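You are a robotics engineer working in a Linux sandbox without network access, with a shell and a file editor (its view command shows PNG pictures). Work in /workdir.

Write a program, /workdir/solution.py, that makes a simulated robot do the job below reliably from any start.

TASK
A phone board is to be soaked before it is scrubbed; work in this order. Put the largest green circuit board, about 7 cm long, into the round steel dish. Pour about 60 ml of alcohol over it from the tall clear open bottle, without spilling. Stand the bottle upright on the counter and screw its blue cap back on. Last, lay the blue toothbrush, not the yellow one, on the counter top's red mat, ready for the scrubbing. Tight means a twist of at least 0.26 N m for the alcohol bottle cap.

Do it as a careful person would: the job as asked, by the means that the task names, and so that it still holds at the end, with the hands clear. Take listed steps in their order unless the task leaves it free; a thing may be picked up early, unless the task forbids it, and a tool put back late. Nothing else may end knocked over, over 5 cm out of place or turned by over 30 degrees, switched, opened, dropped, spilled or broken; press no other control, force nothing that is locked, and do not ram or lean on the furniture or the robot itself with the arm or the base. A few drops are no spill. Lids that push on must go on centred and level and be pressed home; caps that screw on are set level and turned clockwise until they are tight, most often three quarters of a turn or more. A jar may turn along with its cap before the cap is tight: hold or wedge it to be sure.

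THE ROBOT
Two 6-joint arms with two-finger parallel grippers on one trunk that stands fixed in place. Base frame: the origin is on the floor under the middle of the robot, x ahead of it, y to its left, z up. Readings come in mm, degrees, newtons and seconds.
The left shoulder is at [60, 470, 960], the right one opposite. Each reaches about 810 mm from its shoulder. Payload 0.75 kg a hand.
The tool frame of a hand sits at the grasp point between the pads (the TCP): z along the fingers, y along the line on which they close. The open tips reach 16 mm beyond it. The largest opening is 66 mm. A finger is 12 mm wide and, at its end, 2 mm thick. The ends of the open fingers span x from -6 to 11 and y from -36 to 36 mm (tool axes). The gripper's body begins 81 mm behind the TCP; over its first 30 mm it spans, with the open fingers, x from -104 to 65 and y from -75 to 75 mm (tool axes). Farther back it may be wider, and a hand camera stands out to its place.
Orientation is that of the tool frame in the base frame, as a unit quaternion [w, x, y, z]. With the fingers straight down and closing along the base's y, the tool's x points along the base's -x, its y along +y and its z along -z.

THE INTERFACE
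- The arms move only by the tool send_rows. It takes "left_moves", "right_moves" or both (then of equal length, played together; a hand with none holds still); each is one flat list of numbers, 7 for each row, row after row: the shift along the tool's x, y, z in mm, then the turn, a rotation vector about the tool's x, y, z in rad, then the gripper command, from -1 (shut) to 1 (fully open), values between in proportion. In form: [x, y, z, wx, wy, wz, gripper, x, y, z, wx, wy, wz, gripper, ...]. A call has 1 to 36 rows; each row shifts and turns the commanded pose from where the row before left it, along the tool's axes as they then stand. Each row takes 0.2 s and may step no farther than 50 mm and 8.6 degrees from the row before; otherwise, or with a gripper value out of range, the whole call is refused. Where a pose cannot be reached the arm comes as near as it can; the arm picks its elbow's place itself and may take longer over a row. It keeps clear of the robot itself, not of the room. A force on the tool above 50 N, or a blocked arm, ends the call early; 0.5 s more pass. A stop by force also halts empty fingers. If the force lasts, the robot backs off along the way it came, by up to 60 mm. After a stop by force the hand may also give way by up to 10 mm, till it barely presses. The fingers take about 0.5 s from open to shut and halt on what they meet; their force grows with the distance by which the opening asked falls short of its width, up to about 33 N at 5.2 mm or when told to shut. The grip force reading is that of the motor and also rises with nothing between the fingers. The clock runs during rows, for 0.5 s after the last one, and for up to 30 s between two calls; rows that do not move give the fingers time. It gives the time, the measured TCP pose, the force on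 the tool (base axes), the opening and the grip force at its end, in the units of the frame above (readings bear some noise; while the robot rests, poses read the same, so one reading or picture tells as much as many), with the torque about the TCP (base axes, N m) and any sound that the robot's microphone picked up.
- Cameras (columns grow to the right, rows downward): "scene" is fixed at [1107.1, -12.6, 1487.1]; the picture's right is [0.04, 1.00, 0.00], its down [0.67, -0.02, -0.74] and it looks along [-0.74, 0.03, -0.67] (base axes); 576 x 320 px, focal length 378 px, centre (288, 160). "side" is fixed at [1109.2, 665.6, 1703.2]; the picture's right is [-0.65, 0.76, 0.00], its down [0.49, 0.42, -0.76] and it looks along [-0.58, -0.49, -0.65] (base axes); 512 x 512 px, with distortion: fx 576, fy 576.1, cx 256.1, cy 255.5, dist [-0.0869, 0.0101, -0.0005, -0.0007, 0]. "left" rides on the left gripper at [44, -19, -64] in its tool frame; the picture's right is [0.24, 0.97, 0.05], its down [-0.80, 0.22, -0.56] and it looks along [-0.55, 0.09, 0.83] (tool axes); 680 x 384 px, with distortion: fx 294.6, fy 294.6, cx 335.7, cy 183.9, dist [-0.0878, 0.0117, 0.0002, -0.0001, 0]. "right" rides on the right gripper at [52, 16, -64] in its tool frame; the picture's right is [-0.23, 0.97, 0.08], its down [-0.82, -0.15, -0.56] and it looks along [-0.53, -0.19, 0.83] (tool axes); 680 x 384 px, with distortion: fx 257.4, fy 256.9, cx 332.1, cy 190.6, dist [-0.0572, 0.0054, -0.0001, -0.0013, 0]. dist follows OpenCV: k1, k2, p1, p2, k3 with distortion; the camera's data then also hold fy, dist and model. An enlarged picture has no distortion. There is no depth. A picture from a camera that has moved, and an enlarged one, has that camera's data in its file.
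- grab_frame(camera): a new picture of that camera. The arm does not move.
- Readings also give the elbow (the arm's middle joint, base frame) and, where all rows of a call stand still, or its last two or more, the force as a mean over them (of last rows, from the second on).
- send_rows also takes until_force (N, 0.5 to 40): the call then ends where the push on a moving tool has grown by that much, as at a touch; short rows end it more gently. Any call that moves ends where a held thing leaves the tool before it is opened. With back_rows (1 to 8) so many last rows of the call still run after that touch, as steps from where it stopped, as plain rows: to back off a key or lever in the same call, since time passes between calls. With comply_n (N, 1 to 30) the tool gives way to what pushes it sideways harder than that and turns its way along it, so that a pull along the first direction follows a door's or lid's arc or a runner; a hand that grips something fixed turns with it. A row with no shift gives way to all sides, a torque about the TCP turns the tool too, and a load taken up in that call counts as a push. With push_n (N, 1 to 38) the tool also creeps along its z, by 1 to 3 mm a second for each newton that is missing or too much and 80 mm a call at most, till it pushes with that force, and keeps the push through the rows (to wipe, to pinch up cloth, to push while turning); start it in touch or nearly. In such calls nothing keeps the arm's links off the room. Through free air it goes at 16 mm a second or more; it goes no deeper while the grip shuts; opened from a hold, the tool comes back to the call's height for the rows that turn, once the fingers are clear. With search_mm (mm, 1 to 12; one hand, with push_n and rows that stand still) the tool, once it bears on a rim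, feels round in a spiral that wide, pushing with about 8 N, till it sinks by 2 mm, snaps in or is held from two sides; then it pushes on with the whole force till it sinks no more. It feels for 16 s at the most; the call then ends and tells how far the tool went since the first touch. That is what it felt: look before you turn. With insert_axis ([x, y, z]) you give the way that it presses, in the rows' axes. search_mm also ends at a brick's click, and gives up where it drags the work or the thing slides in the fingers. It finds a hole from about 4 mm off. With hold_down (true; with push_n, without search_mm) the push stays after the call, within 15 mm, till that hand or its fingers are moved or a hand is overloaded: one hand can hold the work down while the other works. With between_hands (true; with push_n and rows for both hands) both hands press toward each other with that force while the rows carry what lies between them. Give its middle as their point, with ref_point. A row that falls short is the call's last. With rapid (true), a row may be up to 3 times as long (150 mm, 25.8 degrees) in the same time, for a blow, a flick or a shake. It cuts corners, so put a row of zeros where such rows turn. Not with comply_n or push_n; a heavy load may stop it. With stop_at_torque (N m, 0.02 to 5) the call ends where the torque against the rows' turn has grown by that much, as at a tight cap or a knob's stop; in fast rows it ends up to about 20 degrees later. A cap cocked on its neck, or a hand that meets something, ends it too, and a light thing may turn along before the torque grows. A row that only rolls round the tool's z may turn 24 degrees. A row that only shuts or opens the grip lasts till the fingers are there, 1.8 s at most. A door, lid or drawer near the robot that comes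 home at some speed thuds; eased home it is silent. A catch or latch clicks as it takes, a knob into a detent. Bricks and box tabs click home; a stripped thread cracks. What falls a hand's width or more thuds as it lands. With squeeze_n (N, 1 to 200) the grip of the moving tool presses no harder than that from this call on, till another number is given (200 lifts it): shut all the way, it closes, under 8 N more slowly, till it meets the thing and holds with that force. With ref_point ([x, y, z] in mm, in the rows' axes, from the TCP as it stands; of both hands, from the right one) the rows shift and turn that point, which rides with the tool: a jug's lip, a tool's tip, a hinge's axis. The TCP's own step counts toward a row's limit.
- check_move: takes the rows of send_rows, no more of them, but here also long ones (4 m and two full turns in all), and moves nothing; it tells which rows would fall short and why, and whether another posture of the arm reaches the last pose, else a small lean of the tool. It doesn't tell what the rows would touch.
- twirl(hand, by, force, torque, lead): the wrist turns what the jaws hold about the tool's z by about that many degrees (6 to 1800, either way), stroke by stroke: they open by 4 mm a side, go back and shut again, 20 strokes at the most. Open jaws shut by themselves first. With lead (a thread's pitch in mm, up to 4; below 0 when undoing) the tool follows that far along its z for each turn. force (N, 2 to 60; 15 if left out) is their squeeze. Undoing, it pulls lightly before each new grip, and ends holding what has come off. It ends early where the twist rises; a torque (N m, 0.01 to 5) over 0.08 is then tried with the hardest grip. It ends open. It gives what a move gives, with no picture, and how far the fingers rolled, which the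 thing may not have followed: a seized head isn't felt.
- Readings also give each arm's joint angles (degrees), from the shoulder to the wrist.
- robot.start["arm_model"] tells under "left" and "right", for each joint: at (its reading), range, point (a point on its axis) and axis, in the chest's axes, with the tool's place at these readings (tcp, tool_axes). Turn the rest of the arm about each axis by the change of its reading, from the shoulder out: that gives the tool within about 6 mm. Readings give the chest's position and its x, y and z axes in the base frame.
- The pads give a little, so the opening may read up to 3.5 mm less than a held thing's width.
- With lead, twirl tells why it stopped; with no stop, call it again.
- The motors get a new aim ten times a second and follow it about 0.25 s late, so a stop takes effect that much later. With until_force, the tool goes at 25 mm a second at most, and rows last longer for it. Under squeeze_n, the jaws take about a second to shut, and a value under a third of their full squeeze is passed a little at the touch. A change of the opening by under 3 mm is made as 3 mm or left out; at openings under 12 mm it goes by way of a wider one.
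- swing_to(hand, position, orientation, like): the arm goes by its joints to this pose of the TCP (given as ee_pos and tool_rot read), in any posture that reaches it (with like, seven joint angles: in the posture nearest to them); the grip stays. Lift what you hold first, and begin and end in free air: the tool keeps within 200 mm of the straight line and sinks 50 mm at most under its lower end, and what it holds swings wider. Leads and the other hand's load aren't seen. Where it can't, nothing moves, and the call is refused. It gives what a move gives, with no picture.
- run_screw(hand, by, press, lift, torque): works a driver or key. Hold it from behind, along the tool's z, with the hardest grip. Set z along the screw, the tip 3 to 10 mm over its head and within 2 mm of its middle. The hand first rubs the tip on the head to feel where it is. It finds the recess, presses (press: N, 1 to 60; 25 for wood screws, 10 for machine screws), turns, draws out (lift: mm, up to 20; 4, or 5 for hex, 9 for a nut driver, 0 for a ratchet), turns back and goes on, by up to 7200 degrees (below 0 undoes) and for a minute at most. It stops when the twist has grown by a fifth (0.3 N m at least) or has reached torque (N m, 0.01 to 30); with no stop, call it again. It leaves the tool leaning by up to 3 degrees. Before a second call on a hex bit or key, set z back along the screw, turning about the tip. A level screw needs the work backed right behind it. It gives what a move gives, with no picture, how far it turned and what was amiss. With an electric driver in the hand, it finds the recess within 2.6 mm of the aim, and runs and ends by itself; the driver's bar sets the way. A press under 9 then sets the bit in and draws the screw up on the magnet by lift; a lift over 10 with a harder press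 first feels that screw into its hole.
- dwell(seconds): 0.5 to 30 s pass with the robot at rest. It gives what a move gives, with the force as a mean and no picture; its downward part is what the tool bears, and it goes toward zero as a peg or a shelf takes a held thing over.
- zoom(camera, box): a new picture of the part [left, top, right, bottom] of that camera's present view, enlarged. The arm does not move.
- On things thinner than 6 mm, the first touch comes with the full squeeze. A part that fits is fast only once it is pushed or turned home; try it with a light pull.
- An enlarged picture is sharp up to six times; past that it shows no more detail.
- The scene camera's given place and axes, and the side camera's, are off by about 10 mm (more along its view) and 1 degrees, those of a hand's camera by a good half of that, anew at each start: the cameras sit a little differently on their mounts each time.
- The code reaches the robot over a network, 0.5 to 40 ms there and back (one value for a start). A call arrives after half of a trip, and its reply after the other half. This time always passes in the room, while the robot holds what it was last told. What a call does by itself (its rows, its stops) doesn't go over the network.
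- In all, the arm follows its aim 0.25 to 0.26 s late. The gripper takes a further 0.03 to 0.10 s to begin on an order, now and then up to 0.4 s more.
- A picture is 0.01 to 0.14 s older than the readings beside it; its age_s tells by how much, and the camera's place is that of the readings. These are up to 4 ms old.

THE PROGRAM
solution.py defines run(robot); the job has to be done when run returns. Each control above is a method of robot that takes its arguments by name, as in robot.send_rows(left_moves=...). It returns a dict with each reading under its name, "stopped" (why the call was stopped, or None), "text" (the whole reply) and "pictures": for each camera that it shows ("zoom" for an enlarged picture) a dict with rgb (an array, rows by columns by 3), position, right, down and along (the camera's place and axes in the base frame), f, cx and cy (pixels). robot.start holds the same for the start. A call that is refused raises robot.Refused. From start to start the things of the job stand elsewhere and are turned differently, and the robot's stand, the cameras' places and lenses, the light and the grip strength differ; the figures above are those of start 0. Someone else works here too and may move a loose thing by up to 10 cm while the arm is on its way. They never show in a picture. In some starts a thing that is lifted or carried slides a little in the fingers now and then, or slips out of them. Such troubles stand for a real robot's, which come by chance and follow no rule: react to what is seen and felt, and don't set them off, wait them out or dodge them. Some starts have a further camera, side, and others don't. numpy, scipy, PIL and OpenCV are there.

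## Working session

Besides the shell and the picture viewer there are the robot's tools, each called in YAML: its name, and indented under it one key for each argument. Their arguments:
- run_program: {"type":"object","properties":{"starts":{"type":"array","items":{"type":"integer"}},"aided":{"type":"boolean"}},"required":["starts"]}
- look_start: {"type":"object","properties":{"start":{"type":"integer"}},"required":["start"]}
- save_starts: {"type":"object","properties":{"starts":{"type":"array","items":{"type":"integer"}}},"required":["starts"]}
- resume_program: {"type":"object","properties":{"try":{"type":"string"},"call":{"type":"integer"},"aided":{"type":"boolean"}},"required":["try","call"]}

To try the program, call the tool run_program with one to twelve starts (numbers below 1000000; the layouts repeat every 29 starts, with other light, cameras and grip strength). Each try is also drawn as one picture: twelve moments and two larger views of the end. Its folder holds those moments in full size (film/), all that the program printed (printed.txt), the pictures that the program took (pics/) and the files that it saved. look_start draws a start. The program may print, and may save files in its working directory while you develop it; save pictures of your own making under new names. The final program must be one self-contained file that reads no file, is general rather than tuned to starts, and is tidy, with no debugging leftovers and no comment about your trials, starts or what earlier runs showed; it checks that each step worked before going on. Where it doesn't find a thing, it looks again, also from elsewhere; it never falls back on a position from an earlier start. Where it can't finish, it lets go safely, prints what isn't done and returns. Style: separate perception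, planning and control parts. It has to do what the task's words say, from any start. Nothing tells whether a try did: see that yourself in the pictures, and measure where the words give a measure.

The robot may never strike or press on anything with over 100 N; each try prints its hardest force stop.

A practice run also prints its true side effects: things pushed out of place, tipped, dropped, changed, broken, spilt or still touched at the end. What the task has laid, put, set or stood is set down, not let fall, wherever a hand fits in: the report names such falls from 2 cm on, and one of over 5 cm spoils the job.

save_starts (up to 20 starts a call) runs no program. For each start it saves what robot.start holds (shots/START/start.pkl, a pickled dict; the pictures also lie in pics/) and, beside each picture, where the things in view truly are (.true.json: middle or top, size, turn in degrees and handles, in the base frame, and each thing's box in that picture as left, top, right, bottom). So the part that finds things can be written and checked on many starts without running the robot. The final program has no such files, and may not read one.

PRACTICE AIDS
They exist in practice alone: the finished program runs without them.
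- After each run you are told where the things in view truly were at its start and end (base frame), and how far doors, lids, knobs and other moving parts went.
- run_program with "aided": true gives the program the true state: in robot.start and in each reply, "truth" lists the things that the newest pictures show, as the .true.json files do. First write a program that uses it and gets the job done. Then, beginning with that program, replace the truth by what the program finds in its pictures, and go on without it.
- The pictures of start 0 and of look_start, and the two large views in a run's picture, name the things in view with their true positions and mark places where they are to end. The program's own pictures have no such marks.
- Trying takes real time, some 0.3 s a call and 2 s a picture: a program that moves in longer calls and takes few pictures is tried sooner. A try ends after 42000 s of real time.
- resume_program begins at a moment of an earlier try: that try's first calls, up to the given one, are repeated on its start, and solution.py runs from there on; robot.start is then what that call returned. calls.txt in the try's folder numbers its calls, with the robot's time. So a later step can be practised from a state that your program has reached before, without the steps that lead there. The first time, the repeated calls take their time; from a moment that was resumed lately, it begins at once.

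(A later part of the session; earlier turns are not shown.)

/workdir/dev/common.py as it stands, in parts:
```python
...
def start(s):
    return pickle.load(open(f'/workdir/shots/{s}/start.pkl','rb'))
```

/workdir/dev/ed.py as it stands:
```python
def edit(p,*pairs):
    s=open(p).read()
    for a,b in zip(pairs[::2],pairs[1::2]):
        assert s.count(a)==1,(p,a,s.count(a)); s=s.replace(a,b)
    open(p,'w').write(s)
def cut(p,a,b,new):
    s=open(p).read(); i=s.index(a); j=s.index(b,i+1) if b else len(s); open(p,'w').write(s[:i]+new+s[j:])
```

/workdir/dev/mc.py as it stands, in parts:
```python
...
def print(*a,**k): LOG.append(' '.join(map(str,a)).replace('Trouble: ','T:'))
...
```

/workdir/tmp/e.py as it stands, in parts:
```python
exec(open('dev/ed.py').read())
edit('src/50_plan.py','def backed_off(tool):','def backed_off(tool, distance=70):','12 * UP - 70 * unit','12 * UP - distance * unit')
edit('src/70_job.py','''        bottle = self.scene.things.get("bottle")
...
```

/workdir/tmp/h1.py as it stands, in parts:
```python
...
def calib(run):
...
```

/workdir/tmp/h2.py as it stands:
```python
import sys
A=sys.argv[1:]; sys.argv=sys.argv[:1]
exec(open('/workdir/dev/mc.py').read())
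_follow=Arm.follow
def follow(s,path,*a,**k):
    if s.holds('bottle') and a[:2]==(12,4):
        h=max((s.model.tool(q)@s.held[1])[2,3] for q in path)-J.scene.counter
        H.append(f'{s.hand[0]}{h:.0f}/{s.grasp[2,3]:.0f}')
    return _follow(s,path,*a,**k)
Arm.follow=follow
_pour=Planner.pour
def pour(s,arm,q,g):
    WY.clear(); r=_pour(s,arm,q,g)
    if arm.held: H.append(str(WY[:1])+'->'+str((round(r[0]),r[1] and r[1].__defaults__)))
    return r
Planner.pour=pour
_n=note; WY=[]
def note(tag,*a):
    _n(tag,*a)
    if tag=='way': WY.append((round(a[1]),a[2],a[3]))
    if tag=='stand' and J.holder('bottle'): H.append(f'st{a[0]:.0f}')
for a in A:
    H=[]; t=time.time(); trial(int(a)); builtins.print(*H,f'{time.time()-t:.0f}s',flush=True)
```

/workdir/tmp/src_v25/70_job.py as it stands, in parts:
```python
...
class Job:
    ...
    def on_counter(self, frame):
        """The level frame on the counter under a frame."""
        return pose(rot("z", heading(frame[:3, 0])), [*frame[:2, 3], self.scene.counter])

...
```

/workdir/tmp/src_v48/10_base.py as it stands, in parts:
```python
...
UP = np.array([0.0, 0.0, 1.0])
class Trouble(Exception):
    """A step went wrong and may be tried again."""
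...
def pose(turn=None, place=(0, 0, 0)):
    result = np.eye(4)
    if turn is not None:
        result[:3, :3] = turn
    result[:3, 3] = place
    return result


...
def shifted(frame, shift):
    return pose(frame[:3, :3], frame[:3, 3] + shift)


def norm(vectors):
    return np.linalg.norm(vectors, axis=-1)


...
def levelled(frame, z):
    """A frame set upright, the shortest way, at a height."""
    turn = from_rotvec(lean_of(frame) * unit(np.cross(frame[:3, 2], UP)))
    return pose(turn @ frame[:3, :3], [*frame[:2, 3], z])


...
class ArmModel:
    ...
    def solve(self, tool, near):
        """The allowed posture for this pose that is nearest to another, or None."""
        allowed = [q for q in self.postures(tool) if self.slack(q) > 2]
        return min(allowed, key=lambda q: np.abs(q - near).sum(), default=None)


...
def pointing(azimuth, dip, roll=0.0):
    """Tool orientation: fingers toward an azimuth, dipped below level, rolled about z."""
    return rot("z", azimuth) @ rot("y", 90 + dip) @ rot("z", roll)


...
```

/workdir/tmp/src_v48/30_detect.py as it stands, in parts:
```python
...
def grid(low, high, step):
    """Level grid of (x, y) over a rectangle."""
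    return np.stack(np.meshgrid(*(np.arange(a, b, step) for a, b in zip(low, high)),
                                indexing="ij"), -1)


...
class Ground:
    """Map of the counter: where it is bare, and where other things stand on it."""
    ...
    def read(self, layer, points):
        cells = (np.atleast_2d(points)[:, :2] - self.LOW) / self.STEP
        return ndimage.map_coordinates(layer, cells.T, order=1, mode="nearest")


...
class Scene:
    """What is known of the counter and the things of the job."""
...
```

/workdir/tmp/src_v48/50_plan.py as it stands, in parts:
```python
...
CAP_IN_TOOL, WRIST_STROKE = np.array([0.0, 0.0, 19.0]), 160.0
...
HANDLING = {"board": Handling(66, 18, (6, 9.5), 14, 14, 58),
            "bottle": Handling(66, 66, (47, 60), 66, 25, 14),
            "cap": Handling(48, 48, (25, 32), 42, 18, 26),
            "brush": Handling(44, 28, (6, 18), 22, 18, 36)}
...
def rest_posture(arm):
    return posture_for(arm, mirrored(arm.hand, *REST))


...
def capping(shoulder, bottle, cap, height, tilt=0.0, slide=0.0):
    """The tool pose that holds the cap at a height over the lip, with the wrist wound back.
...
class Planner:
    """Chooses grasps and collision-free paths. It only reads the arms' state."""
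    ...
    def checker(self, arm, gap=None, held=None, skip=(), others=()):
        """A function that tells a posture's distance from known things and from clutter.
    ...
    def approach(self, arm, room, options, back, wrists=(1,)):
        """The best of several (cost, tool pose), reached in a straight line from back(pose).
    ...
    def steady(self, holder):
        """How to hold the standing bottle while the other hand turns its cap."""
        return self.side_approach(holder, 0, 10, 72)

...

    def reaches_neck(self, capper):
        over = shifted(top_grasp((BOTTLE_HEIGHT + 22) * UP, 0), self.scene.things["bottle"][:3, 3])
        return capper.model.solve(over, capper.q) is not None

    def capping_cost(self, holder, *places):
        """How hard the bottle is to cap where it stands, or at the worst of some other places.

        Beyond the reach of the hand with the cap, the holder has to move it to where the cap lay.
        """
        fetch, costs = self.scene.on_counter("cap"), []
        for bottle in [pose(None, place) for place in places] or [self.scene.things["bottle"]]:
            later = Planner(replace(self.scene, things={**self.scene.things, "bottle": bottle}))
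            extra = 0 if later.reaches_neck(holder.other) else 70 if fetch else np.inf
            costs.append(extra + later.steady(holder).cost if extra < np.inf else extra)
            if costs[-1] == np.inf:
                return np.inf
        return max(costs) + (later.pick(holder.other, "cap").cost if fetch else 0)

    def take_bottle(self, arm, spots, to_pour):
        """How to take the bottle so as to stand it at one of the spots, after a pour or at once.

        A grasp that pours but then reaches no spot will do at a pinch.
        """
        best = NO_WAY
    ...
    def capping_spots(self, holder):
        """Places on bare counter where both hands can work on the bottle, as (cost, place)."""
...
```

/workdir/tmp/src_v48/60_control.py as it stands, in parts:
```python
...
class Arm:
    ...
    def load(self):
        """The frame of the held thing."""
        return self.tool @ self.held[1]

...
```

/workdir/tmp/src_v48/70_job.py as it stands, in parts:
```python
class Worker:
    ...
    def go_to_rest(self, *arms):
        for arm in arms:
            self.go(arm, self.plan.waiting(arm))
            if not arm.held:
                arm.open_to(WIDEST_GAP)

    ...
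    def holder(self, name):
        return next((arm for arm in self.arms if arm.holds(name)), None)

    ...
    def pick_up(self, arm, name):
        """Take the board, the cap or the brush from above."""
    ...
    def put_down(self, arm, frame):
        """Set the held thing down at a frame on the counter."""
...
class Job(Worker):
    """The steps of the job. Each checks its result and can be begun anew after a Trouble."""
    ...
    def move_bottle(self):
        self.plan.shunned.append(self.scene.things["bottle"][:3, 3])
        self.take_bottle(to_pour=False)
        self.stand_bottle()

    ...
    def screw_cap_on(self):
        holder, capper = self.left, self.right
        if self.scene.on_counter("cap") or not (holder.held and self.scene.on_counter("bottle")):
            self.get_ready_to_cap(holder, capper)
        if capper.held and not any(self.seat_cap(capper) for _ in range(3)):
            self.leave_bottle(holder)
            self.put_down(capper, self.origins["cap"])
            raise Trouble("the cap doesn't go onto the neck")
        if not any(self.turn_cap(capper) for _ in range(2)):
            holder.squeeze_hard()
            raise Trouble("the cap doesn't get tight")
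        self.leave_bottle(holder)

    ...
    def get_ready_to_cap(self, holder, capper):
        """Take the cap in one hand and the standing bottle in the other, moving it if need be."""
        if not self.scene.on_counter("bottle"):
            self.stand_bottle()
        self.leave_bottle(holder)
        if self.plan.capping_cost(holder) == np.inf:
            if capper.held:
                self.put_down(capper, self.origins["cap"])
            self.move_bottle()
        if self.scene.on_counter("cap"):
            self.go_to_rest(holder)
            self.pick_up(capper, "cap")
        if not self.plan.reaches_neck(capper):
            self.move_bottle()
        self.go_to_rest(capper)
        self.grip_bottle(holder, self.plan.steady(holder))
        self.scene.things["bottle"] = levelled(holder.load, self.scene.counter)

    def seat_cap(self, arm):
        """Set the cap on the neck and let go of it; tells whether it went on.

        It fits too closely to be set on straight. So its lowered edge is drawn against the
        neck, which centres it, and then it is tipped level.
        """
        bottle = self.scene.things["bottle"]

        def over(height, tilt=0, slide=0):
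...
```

```bash
cd /workdir && export OMP_NUM_THREADS=1 && cat > tmp/h5.py <<'E'
import sys; sys.argv.append('x')
exec(open('/workdir/tmp/h1.py').read())
exec(compile(open('/workdir/src/70_job.py').read(),'70_job','exec'))
run='054_start537'; st,M,z,th=calib(run); g=pickle.load(open(f'tmp/cal_{run}.pkl','rb'))[3]; G=Ground.__new__(Ground); G.__dict__=g
class F: start=st
J=Job(F); J.scene=Scene(z,G,th); J.plan=P=Planner(J.scene); del th['board']
for a in J.arms: a.model=M[a.hand]; a.q=a.goal=rest_posture(a)
if sys.argv[1]=='x':
    print({k:v[:2,3] for k,v in th.items()}); cap=th.pop('cap')
    ys=range(-260,-50,14); print('    ',*[f'{y:5d}' for y in ys])
    for x in range(392,540,14):
        row=[]
        for y in ys:
            th['bottle']=pose(None,[x,y,z]); c=P.steady(J.left).cost
            row.append(('%3.0f'%c if c<999 else '  -')+(' ' if P.reaches_neck(J.right) else 'R')+(' ' if G.read(G.bare_radius,[x,y])[0]>38 else 'b'))
        print(x,'',*row)
    th['bottle']=pose(None,[503,-88,z])
    print([(round(c),p[:2]) for c,p in P.capping_spots(J.left)])
    th['cap']=cap
    print([(round(c),p[:2]) for c,p in P.capping_spots(J.left)])
E
python tmp/h5.py; grep -n "def slack" -A4 src/10_base.py; python -c "
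import pickle;s=pickle.load(open('shots/537/start.pkl','rb'));print([j['range'] for j in s['arm_model']['left']['joints']] if 'joints' in s['arm_model']['left'] else s['arm_model']['left'].keys())"
```

```text
{'dish': array([384.33, -20.59]), 'bottle': array([ 479.33, -157.  ]), 'cap': array([ 412.23, -170.94]), 'brush': array([ 461.71, -411.84]), 'mat': array([ 610., -138.])}
      -260  -246  -232  -218  -204  -190  -176  -162  -148  -134  -120  -106   -92   -78   -64
392    -     -     -     -    22    17    14    18    35     -     -     -     -     -     -  
406    -     -     -     -    31    21    12    16    19     -     -     -     -     -     -  
420    -     -     -     -     -    22    11    31     -     -     -     -     -     -    50  
434    -     -     -     -     -    52    22    14    40     -     -     -     -     -    31  
448    -     -     -     -     -     -    33    43    45     -     -     -     -    30    13R 
462    -     -     -     -     -     -     -    58    48     -     -     -    29    18R    3R 
476    -     -     -     -     -     -     -     -     -     -    41    25     8R    3R    1R 
490    -     -     -     -     -     -     -     -     -     -    37     9R    4R    0R    0R 
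504    -     -     -     -     -     -     -     -     -     -    36R    9R    4R    1R    0R 
518    -     -     -     -     -     -     - b   - b   -Rb   -Rb  30Rb   9Rb   5Rb   2Rb   1Rb
532    - b   - b   - b   - b   - b   - b   - b   -Rb   -Rb   -Rb  52Rb  11Rb   7Rb   4Rb   2Rb
[(23, array([ 406., -156.])), (20, array([ 406., -170.])), (20, array([ 406., -184.])), (30, array([ 406., -198.])), (18, array([ 420., -184.])), (46, array([ 420., -156.])), (28, array([ 420., -170.])), (61, array([ 434., -184.])), (16, array([ 392., -184.])), (22, array([ 392., -170.])), (31, array([ 392., -156.])), (49, array([ 392., -142.])), (57, array([ 392., -212.])), (21, array([ 392., -198.])), (22, array([ 434., -170.])), (18, array([ 378., -170.]))]
[(141, array([476., -86.])), (137, array([ 476., -100.])), (129, array([490., -86.])), (143, array([462., -86.])), (132, array([476., -72.])), (150, array([462., -72.])), (136, array([ 490., -100.])), (143, array([ 490., -114.])), (130, array([490., -72.])), (135, array([476., -58.])), (156, array([ 504., -114.])), (135, array([490., -58.])), (143, array([ 504., -100.])), (139, array([476., -44.])), (140, array([490., -44.])), (144, array([504., -86.]))]
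198:    def slack(self, q):
199-        """Degrees left to the nearest joint limit; a nearly straight elbow counts as one."""
200-        return min(np.min(q - self.limits[:, 0]), np.min(self.limits[:, 1] - q), q[2] - 26)
201-
202-    def solve(self, tool, near):
dict_keys(['at', 'range', 'point', 'axis', 'slides', 'tcp', 'tool_axes'])
```

```bash
cd /workdir && export OMP_NUM_THREADS=1 && sed -n 198,212p src/10_base.py && python - <<'E'
exec(open('dev/ed.py').read())
cut('src/50_plan.py','    def reaches_neck(self, capper):','        fetch, costs =','''    def reaches_neck(self, capper):
        over = capping(capper.model.shoulder, self.scene.things["bottle"], CAP_IN_TOOL,
                       HANDLING["cap"].hover + 6)
        return capper.model.solve(over, capper.q) is not None

    def lay_aside(self, capper):
        """Where to put the held cap down: beyond the spots where the other hand holds the bottle."""
        scene = self.scene
        places = grid((280, -480), (560, -160), 20).reshape(-1, 2)
        places = places[scene.ground.read(scene.ground.bare_radius, places) > 30]
        costs = (0.3 * np.abs(norm(places - capper.other.model.shoulder[:2]) - 880)
                 + 0.3 * np.maximum(150 - norm(places - scene.things["brush"][:2, 3]), 0))
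        options = [(cost, pose(pointing(yaw, 90), [*place, scene.counter] + CAP_IN_TOOL))
                   for cost, place in zip(costs, places) for yaw in range(0, 360, 45)]
        room = self.checker(capper, HANDLING["cap"].take_gap, capper.held)
        return self.approach(capper, room, options, lambda t: shifted(t, 55 * UP))

    def capping_cost(self, holder, *places):
        """How hard the bottle is to cap where it stands, or at the worst of some other places.

        Beyond the reach of the hand with the cap, it has to be moved on to where the cap lay.
        """
''')
cut('src/70_job.py','''        if self.plan.capping_cost(holder) == np.inf:''','        self.go_to_rest(capper)\n','''        for _ in range(2):
            if self.plan.capping_cost(holder) == np.inf:
                if capper.held:
                    self.lay_cap_aside(capper)
                self.move_bottle()
            if self.scene.on_counter("cap"):
                self.go_to_rest(holder)
                self.pick_up(capper, "cap")
        if not self.plan.reaches_neck(capper):
            raise Trouble("the bottle stands too far off to be capped")
''')
edit('src/70_job.py',
'''        if self.scene.on_counter("cap") or not (holder.held and self.scene.on_counter("bottle")):
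''','''        steady = holder.held and self.scene.on_counter("bottle") and self.plan.reaches_neck(capper)
        if self.scene.on_counter("cap") or not steady:
''',
'''    def seat_cap(self, arm):''','''    def lay_cap_aside(self, arm):
        tool = self.plan.lay_aside(arm).tool
        self.put_down(arm, self.origins["cap"] if tool is None
                      else levelled(tool @ arm.held[1], self.scene.counter))

    def seat_cap(self, arm):''')
s=open('tmp/h2.py').read()
s=s.replace("for a in A:","""_la=Planner.lay_aside
def la(s,c):
    r=_la(s,c); H.append(f'aside{r.cost:.0f}{r.tool[:2,3].round() if r.tool is not None else None}'); return r
Planner.lay_aside=la
for a in A:""")
open('tmp/h2.py','w').write(s)
E
sed -n '/def screw_cap_on/,/def seat_cap/p' src/70_job.py
(timeout 500 python tmp/h2.py 102 15 3 13 12 > tmp/h2a.txt 2>&1 & timeout 500 python tmp/h2.py 131 160 1001 1030 20 8 > tmp/h2b.txt 2>&1; wait); cut -c1-300 tmp/h2a.txt tmp/h2b.txt
```

```text
    def slack(self, q):
        """Degrees left to the nearest joint limit; a nearly straight elbow counts as one."""
        return min(np.min(q - self.limits[:, 0]), np.min(self.limits[:, 1] - q), q[2] - 26)

    def solve(self, tool, near):
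        """The allowed posture for this pose that is nearest to another, or None."""
        allowed = [q for q in self.postures(tool) if self.slack(q) > 2]
        return min(allowed, key=lambda q: np.abs(q - near).sum(), default=None)


def picture_pose(picture):
    axes = np.transpose([picture["right"], picture["down"], picture["along"]])
    return pose(Rotation.from_matrix(axes).as_matrix(), picture["position"])


    def screw_cap_on(self):
        holder, capper = self.left, self.right
        steady = holder.held and self.scene.on_counter("bottle") and self.plan.reaches_neck(capper)
        if self.scene.on_counter("cap") or not steady:
            self.get_ready_to_cap(holder, capper)
        if capper.held and not any(self.seat_cap(capper) for _ in range(3)):
            self.leave_bottle(holder)
            self.put_down(capper, self.origins["cap"])
            raise Trouble("the cap doesn't go onto the neck")
        if not any(self.turn_cap(capper) for _ in range(2)):
            holder.squeeze_hard()
            raise Trouble("the cap doesn't get tight")
        self.leave_bottle(holder)

    def leave_bottle(self, holder):
        self.go_to_rest(holder.other)
        if holder.held:
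            self.let_go(holder, self.scene.counter)
        self.go_to_rest(holder)

    def get_ready_to_cap(self, holder, capper):
        """Take the cap in one hand and the standing bottle in the other, moving it if need be."""
        if not self.scene.on_counter("bottle"):
            self.stand_bottle()
        self.leave_bottle(holder)
        for _ in range(2):
            if self.plan.capping_cost(holder) == np.inf:
                if capper.held:
                    self.lay_cap_aside(capper)
                self.move_bottle()
            if self.scene.on_counter("cap"):
                self.go_to_rest(holder)
                self.pick_up(capper, "cap")
        if not self.plan.reaches_neck(capper):
            raise Trouble("the bottle stands too far off to be capped")
        self.go_to_rest(capper)
        self.grip_bottle(holder, self.plan.steady(holder))
        self.scene.things["bottle"] = levelled(holder.load, self.scene.counter)

    def lay_cap_aside(self, arm):
        tool = self.plan.lay_aside(arm).tool
        self.put_down(arm, self.origins["cap"] if tool is None
                      else levelled(tool @ arm.held[1], self.scene.counter))

    def seat_cap(self, arm):
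102 [(3, 5, (75, -60))]->(8, (75, -60)) r32/63 st155 r14/63 aside2[ 540. -260.] st24 r32/63 42s
15 [(11, 5, (75, -60))]->(14, (165, -60)) r14/63 st137 r14/63 aside2[ 540. -260.] st19 r14/63 32s

 3 OK  30s 712 clutter -19 left:grip_bottle>come_to>go
[(8, 0, (135, -40))]->(8, (135, -40)) r14/63 st113 r14/63 30s
13 [(2, 0, (75, -60))]->(2, (75, -60)) r14/63 st56 r32/63 19s
12 [(2, 0, (90, -60))]->(2, (90, -60)) r14/63 st94 r14/63 21s
131 [(9, 0, (135, -40))]->(9, (135, -40)) r14/63 st55 r84/63 18s
160 [(9, 0, (135, -40))]->(9, (135, -40)) r14/63 st44 r84/63 20s
1001 [(18, inf, (75, -60))]->(18, (135, -40)) r14/63 st112 r84/63 st51 r14/63 38s
1030 [(1, 5, (75, -60))]->(6, (75, -60)) r32/63 st107 r14/63 32s
20 [(1, 30, (-15, -60))]->(8, (60, -60)) l14/63 st67 l32/63 20s
8 [(0, 30, (-75, 60))]->(5, (90, -60)) l14/63 st50 l14/63 29s
```

```bash
cd /workdir && ls && ls src dev && export OMP_NUM_THREADS=1 && diff -r src tmp/src_v48 | head -200
```

```text
dev
pics
runs
shots
solution.py
src
start0
tmp
dev:
ba0.py
ba1.py
build.sh
common.py
design.py
e1.py
e10.py
e11.py
e12.py
e2.py
e3.py
e4.py
e5.py
e6.py
e7.py
e8.py
e9.py
ed.py
final.py
fing.py
fing2.py
fit0.py
fr.py
fr2.py
hook.py
k1.py
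k2.py
k3.py
k4.py
k5.py
k6.py
l1.py
l2.py
l3.py
lib0.py
lv.py
mc.py
mem.py
mkscene.py
mont.py
odd.py
p1.py
p10.py
p11.py
p12.py
p2.py
p3.py
p4.py
p5.py
p6.py
p7.py
p8.py
p9.py
plat.py
res.py
resurvey.py
st.py
sum.sh
sum2.py
sv.py
t1.py
t2.py
t3.py
t4.py
t5.py
tc.py
tr.py
vol.py
x1.py
x2.py

src:
10_base.py
20_view.py
30_detect.py
40_level.py
50_plan.py
60_control.py
70_job.py
diff -r src/50_plan.py tmp/src_v48/50_plan.py
435,436c435
<         over = capping(capper.model.shoulder, self.scene.things["bottle"], CAP_IN_TOOL,
<                        HANDLING["cap"].hover + 6)
---
>         over = shifted(top_grasp((BOTTLE_HEIGHT + 22) * UP, 0), self.scene.things["bottle"][:3, 3])
439,450d437
<     def lay_aside(self, capper):
<         """Where to put the held cap down: beyond the spots where the other hand holds the bottle."""
<         scene = self.scene
<         places = grid((280, -480), (560, -160), 20).reshape(-1, 2)
<         places = places[scene.ground.read(scene.ground.bare_radius, places) > 30]
<         costs = (0.3 * np.abs(norm(places - capper.other.model.shoulder[:2]) - 880)
<                  + 0.3 * np.maximum(150 - norm(places - scene.things["brush"][:2, 3]), 0))
<         options = [(cost, pose(pointing(yaw, 90), [*place, scene.counter] + CAP_IN_TOOL))
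<                    for cost, place in zip(costs, places) for yaw in range(0, 360, 45)]
<         room = self.checker(capper, HANDLING["cap"].take_gap, capper.held)
<         return self.approach(capper, room, options, lambda t: shifted(t, 55 * UP))
< 
454c441
<         Beyond the reach of the hand with the cap, it has to be moved on to where the cap lay.
---
>         Beyond the reach of the hand with the cap, the holder has to move it to where the cap lay.
diff -r src/70_job.py tmp/src_v48/70_job.py
453,454c453
<         steady = holder.held and self.scene.on_counter("bottle") and self.plan.reaches_neck(capper)
<         if self.scene.on_counter("cap") or not steady:
---
>         if self.scene.on_counter("cap") or not (holder.held and self.scene.on_counter("bottle")):
476,483c475,481
<         for _ in range(2):
<             if self.plan.capping_cost(holder) == np.inf:
<                 if capper.held:
<                     self.lay_cap_aside(capper)
<                 self.move_bottle()
<             if self.scene.on_counter("cap"):
<                 self.go_to_rest(holder)
<                 self.pick_up(capper, "cap")
---
>         if self.plan.capping_cost(holder) == np.inf:
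>             if capper.held:
>                 self.put_down(capper, self.origins["cap"])
>             self.move_bottle()
>         if self.scene.on_counter("cap"):
>             self.go_to_rest(holder)
>             self.pick_up(capper, "cap")
485c483
<             raise Trouble("the bottle stands too far off to be capped")
---
>             self.move_bottle()
489,493d486
< 
<     def lay_cap_aside(self, arm):
<         tool = self.plan.lay_aside(arm).tool
<         self.put_down(arm, self.origins["cap"] if tool is None
<                       else levelled(tool @ arm.held[1], self.scene.counter))
```

```bash
cd /workdir && export OMP_NUM_THREADS=1 && sed -n 425,480p src/50_plan.py && sed -n 440,560p src/70_job.py
```

```text
        """How to hold the standing bottle while the other hand turns its cap."""
        return self.side_approach(holder, 0, 10, 72)

    def can_regrip(self, arm, bottle):
        """Whether the bottle can stand at a frame while the hand goes back to its first grasp."""
        ground, path = self.scene.ground, trace(arm.model, arm.goal, [bottle @ arm.first_grasp])
        return (ground.read(ground.bare_radius, bottle[:3, 3])[0] > 32
                and self.risk(arm, self.room_round_bottle(arm), path) < np.inf)

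    def reaches_neck(self, capper):
        over = capping(capper.model.shoulder, self.scene.things["bottle"], CAP_IN_TOOL,
                       HANDLING["cap"].hover + 6)
        return capper.model.solve(over, capper.q) is not None

    def lay_aside(self, capper):
        """Where to put the held cap down: beyond the spots where the other hand holds the bottle."""
        scene = self.scene
        places = grid((280, -480), (560, -160), 20).reshape(-1, 2)
        places = places[scene.ground.read(scene.ground.bare_radius, places) > 30]
        costs = (0.3 * np.abs(norm(places - capper.other.model.shoulder[:2]) - 880)
                 + 0.3 * np.maximum(150 - norm(places - scene.things["brush"][:2, 3]), 0))
        options = [(cost, pose(pointing(yaw, 90), [*place, scene.counter] + CAP_IN_TOOL))
                   for cost, place in zip(costs, places) for yaw in range(0, 360, 45)]
        room = self.checker(capper, HANDLING["cap"].take_gap, capper.held)
        return self.approach(capper, room, options, lambda t: shifted(t, 55 * UP))

    def capping_cost(self, holder, *places):
        """How hard the bottle is to cap where it stands, or at the worst of some other places.

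        Beyond the reach of the hand with the cap, it has to be moved on to where the cap lay.
        """
        fetch, costs = self.scene.on_counter("cap"), []
        for bottle in [pose(None, place) for place in places] or [self.scene.things["bottle"]]:
            later = Planner(replace(self.scene, things={**self.scene.things, "bottle": bottle}))
            extra = 0 if later.reaches_neck(holder.other) else 70 if fetch else np.inf
            costs.append(extra + later.steady(holder).cost if extra < np.inf else extra)
            if costs[-1] == np.inf:
                return np.inf
        return max(costs) + (later.pick(holder.other, "cap").cost if fetch else 0)

    def take_bottle(self, arm, spots, to_pour):
        """How to take the bottle so as to stand it at one of the spots, after a pour or at once.

        A grasp that pours but then reaches no spot will do at a pinch.
        """
        best = NO_WAY
        for choice in sorted(self.side_approach(arm, *style, [wrist])
                             for style in BOTTLE_GRASPS for wrist in (1, -1)):
            if choice >= best:
                break
            q = arm.model.solve(choice.tool, choice.q)
            grasp = inverse(self.scene.things["bottle"]) @ choice.tool
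            if to_pour:
                cost, frames = self.pour(arm, q, grasp)
                choice.cost += cost
                if choice >= best:
    def stand_bottle(self):
        arm = self.holder("bottle")
        if arm:
            self.go_to_rest(arm.other)
            self.check_load(arm)
            frame = self.plan.stand(arm, arm.goal, arm.grasp, self.plan.capping_spots(self.left))
            self.put_down(arm, self.origins["bottle"] if frame is None else frame)
            self.recheck(arm, "bottle")

    # ---- cap -------------------------------------------------------------------------

    def screw_cap_on(self):
        holder, capper = self.left, self.right
        steady = holder.held and self.scene.on_counter("bottle") and self.plan.reaches_neck(capper)
        if self.scene.on_counter("cap") or not steady:
            self.get_ready_to_cap(holder, capper)
        if capper.held and not any(self.seat_cap(capper) for _ in range(3)):
            self.leave_bottle(holder)
            self.put_down(capper, self.origins["cap"])
            raise Trouble("the cap doesn't go onto the neck")
        if not any(self.turn_cap(capper) for _ in range(2)):
            holder.squeeze_hard()
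            raise Trouble("the cap doesn't get tight")
        self.leave_bottle(holder)

    def leave_bottle(self, holder):
        self.go_to_rest(holder.other)
        if holder.held:
            self.let_go(holder, self.scene.counter)
        self.go_to_rest(holder)

    def get_ready_to_cap(self, holder, capper):
        """Take the cap in one hand and the standing bottle in the other, moving it if need be."""
        if not self.scene.on_counter("bottle"):
            self.stand_bottle()
        self.leave_bottle(holder)
        for _ in range(2):
            if self.plan.capping_cost(holder) == np.inf:
                if capper.held:
                    self.lay_cap_aside(capper)
                self.move_bottle()
            if self.scene.on_counter("cap"):
                self.go_to_rest(holder)
                self.pick_up(capper, "cap")
        if not self.plan.reaches_neck(capper):
            raise Trouble("the bottle stands too far off to be capped")
        self.go_to_rest(capper)
        self.grip_bottle(holder, self.plan.steady(holder))
        self.scene.things["bottle"] = levelled(holder.load, self.scene.counter)

    def lay_cap_aside(self, arm):
        tool = self.plan.lay_aside(arm).tool
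        self.put_down(arm, self.origins["cap"] if tool is None
                      else levelled(tool @ arm.held[1], self.scene.counter))

    def seat_cap(self, arm):
        """Set the cap on the neck and let go of it; tells whether it went on.

        It fits too closely to be set on straight. So its lowered edge is drawn against the
        neck, which centres it, and then it is tipped level.
        """
        bottle = self.scene.things["bottle"]

        def over(height, tilt=0, slide=0):
            return capping(arm.model.shoulder, bottle, arm.held[1][:3, 3], height, tilt, slide)

        self.go(arm, posture_for(arm, over(HANDLING["cap"].hover)))
        arm.squeeze_hard()
        self.check_load(arm)
        arm.creep(over(13), 4)
        bottle = centre_on_neck(arm.look(), bottle)
        arm.line(over(9), over(6, 18, 3))
        arm.creep(over(-2.5, 18, 3), 2.5)
        arm.line(over(-3, 18, -3), mm=1.5, free=False)
        arm.line(over(-3.5, 8, -3), over(-5, 0, -2), mm=1.5, degrees=2, free=False)
        arm.line(over(-7), mm=2, free=False)
        note("hooked", (arm.tool - over(0))[:3, 3], arm)
        if arm.tool[2, 3] < over(-3)[2, 3]:
            arm.touch_down(over(-CAP_SEAT), 4)
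            note("seated", (arm.tool - over(0))[:3, 3], arm)
            if arm.tool[2, 3] + cap_rise(arm.look(at_load=True), arm.load) < over(-5)[2, 3]:
                self.scene.things["cap"], self.cap_turn = levelled(arm.load, arm.load[2, 3]), 0.0
                arm.open_to(HANDLING["cap"].free_gap)
                return True
        self.draw_back(arm)
        return False

    def turn_cap(self, arm):
        """Grip the seated cap anew and turn it by one stroke; tells whether it ended tight."""
        lip_at_cap = shifted(self.scene.things["cap"], -BOTTLE_HEIGHT * UP)
        tool = capping(arm.model.shoulder, lip_at_cap, CAP_IN_TOOL, 0)
        note("regrip", (arm.tool - tool)[:3, 3], apart(arm.tool, tool)[1], arm)
        if max(apart(arm.tool, tool)) > 3:
            arm.open_to(HANDLING["cap"].take_gap)
            self.go(arm, posture_for(arm, shifted(tool, 30 * UP)))
            self.check_cap(arm)
            arm.creep(tool)
        arm.shut_on("cap")
        arm.squeeze_hard()
        wound = arm.q[5]
        tight = any(arm.screw_home(CAP_TWIST) for _ in range(3))
        self.cap_turn += arm.q[5] - wound
        note("turned", tight, self.cap_turn, arm)
        if tight and self.cap_turn < LEAST_CAP_TURN and self.cap_jams < 2:
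            arm.roll(wound - arm.q[5] - 10, 24)
            tight, self.cap_turn, self.cap_jams = False, 0.0, self.cap_jams + 1
        arm.open_to(HANDLING["cap"].take_gap)
        self.draw_back(arm)
        self.check_cap(arm)
        return tight

    def check_cap(self, arm):
        cap = self.scene.things["cap"]
        if not cap_on_neck(arm.look(at_load=True), cap):
            self.scene.things["cap"] = levelled(cap, self.scene.counter)
            self.mislaid.add("cap")
            raise Trouble("the cap isn't on the bottle")

    # ---- brush -----------------------------------------------------------------------

    def lay_brush_on_mat(self):
```

```bash
cd /workdir && export OMP_NUM_THREADS=1 && cat dev/final.py && wc -l src/* solution.py
```

```text
import glob,re,ast,collections
s=''.join(open(f).read() for f in sorted(glob.glob('/workdir/src/*.py')))
s=''.join(l for l in s.splitlines(True) if not l.lstrip().startswith('note('))
s=re.sub(r'\n{4,}','\n\n\n',s)
s=re.sub(r'([^\n#=])\n\n(# =====[=]+\n# \w)',r'\1\n\n\n\2',s)
open('/workdir/solution.py','w').write(s)
t=ast.parse(s)
words=collections.Counter(re.findall(r'\w+',s))
top=[n.name for n in ast.walk(t) if isinstance(n,(ast.FunctionDef,ast.ClassDef))]+[x.id for n in t.body if isinstance(n,ast.Assign) for x in ast.walk(n.targets[0]) if isinstance(x,ast.Name)]+[a.asname or a.name for n in t.body if isinstance(n,(ast.Import,ast.ImportFrom)) for a in n.names]
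used=collections.Counter([n.id for n in ast.walk(t) if isinstance(n,ast.Name) and isinstance(n.ctx,ast.Load)]+[n.attr for n in ast.walk(t) if isinstance(n,ast.Attribute) and isinstance(n.ctx,ast.Load)])
print('unused top',[n for n in top if not used[n]])
print('unused attrs',{n.attr for n in ast.walk(t) if isinstance(n,ast.Attribute) and isinstance(n.ctx,ast.Store) and not used[n.attr]})
for f in ast.walk(t):
    if isinstance(f,ast.FunctionDef):
        st={n.id for n in ast.walk(f) if isinstance(n,ast.Name) and isinstance(n.ctx,ast.Store)}|{a.arg for a in f.args.args}; ld={n.id for n in ast.walk(f) if isinstance(n,ast.Name) and isinstance(n.ctx,ast.Load)}
        if st-ld-{'_'}: print(f.name,st-ld-{'_'})
print('long',[(i,len(l)) for i,l in enumerate(s.split('\n'),1) if len(l)>100],'lines',s.count('\n'),'bytes',len(s))
print([w for w in ('note','truth','open','pickle','trial','debug','TODO') if re.search(r'\b'+w+r'\b',s)])
   246 src/10_base.py
   209 src/20_view.py
   385 src/30_detect.py
    69 src/40_level.py
   573 src/50_plan.py
   310 src/60_control.py
   601 src/70_job.py
  2340 solution.py
  4733 total
```

```bash
cd /workdir && export OMP_NUM_THREADS=1 && python - <<'E'
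p='src/50_plan.py'
s=open(p).read()
s=s.replace('"""Where to put the held cap down: beyond the spots where the other hand holds the bottle."""','"""Where to put the held cap down: clear of where the other hand will hold the bottle."""')
open(p,'w').write(s)
E
python dev/final.py && cp solution.py tmp/final_v5.py && rm -rf tmp/src_v49 && cp -r src tmp/src_v49 && python -m pyflakes solution.py 2>&1 | head; cat dev/mc.py | head -80
```

```text
unused top ['run']
unused attrs set()
long [] lines 2360 bytes 110155
['open']
python3.13: No module named pyflakes
# Monte Carlo of the job's planning with ideal perception and control
exec(open('/workdir/dev/lv.py').read())
exec(compile(open('/workdir/src/70_job.py').read(),'70_job','exec'))
import time,traceback,builtins
class Fake:
    class Refused(Exception): pass
    def __init__(s,st): s.start=st
    def dwell(s,**k): return None
_read=Arm.read
Arm.read=lambda s,r: _read(s,r) if r else None
def send(s,aims,**o):
    s.q=s.goal.copy(); s.aim=np.array(aims[-1])
    if s.grip>-1: s.gap=(s.grip+1)*33
Arm.send=send
_play=Arm.play
def play(s,goals):
    room=J.plan.checker(s,skip=list(NAMES))
    who=s.hand+':'+'>'.join([f.name for f in traceback.extract_stack() if f.filename=='70_job'][-3:])
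    for q in goals[::2]:
        k,c=room(q); W['known']=min(W['known'],(k,who)); W['clutter']=min(W['clutter'],(c,who))
    W['rows']+=len(goals)
    _play(s,goals)
Arm.play=play
def swing(s,q): s.q=s.goal=s.aim=np.array(q); s.aim_known=True
Arm.swing=swing
def shut_on(s,name): s.grip=-1.; s.gap=np.mean(HANDLING[name].good_gaps)
Arm.shut_on=shut_on
def touch(s,tool,beyond=8): s.line(shifted(tool,-4*UP)); s.line(tool); return 0
Arm.touch_down=touch
def creep(s,tool,mm=1):
    if np.any(np.greater(apart(s.tool, tool), (90, 25))): raise Trouble('far')
    s.line(tool)
Arm.creep=creep
def screw(s,t): s.q=s.goal=s.q+[0,0,0,0,0,285]; s.aim=s.q.copy(); return True
Arm.screw_home=screw
def look(s,at_load=False):
    v=View(s.robot.start['pictures'][s.hand],s.model.camera(s.q),s.hand,s.q,s.gap)
    v.blockers=s.blockers(s.q,s.gap)[:4]+s.other.blockers(s.other.q,s.other.gap)+([apply(s.load,SKINS[s.held[0]])] if s.held else [])
    return v
Arm.look=look
Arm.zoom=lambda s,p: look(s)
def seen(v,P):
    px=v.project(P).round().astype(int); ok=(px>=0).all(1)&(px<v.size).all(1); return (~v.hidden[px[ok,1],px[ok,0]]).sum()
def confirm(name,views,frame):
    if name in MOVE: return None
    v=views[-1]; n=seen(v,apply(frame,outline(name,apply(inverse(frame),v.eye))[1][:,0]))
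    if n<20: LOG.append(f'[{name} {n} pts]')
    return frame
def locate(name,*a): return MOVE.pop(name) if name in MOVE else J.scene.things[name]
in_fingers=lambda n,v,f,t:f
def volume_seen(v,b):
    e=v.eye-apply(b,70*UP); W['look']=(int(norm(e)),int(np.degrees(np.arcsin(unit(e)[2])))); return J.volume or FULL
centre_on_neck=lambda v,b:b
cap_rise=lambda v,c:0
board_in_dish=cap_on_neck=lambda *a:True
mat_share=lambda *a:1
def print(*a,**k): LOG.append(' '.join(map(str,a)).replace('Trouble: ','T:'))
def gapto(name,F,th):
    return min(norm(apply(F,[x,0,0])[:2]-apply(G,[y,0,0])[:2])-r-s for n,G in th.items() if n!=name for x,r,_ in HULLS[name] for y,s,_ in HULLS[n])
def displaced(rng,name,th,G,lo,hi,yaw):
    for _ in range(200):
        a=rng.uniform(0,7); F=pose(rot('z',rng.uniform(-yaw,yaw))@th[name][:3,:3],th[name][:3,3]+rng.uniform(lo,hi)*np.array([np.cos(a),np.sin(a),0]))
        if gapto(name,F,th)>20 and all(G.read(G.bare_radius,apply(F,[x,0,0]))[0]>r+5 for x,r,_ in HULLS[name]): return F
    return th[name]
def note(tag,*a):
    if tag=='step': STEP[0]=a[0]
    if tag=='TROUBLE' and VERB: builtins.print(traceback.format_exc()[-900:])
    if tag=='stand': W['stands']+=1
def trial(seed):
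    global J,MOVE,LOG,W,FULL,STEP
    r=seed%29; rng=np.random.default_rng(seed); LOG=[]; STEP=['']; W=dict(known=(99,''),clutter=(99,''),rows=0,look=0,stands=0); FULL=rng.uniform(120,175)
    st=pickle.load(open(f'shots/{r}/start.pkl','rb')); z,th,g=pickle.load(open(f'tmp/syn{r}.pkl','rb')); G=Ground.__new__(Ground); G.__dict__=g
    names=['board','dish','bottle','cap','brush']
    if seed>=1000:
        for n in names: th[n]=displaced(rng,n,th,G,0,40,180)
    n=names[rng.integers(5)]; MOVE={n:displaced(rng,n,th,G,40,100,20)} if seed>=29 else {}
    what=f'{n} {th[n][:2,3].round()}->{MOVE[n][:2,3].round()}' if MOVE else ''
    def survey(s):
        global J; J=s
        for a in s.arms: a.swing(rest_posture(a))
```

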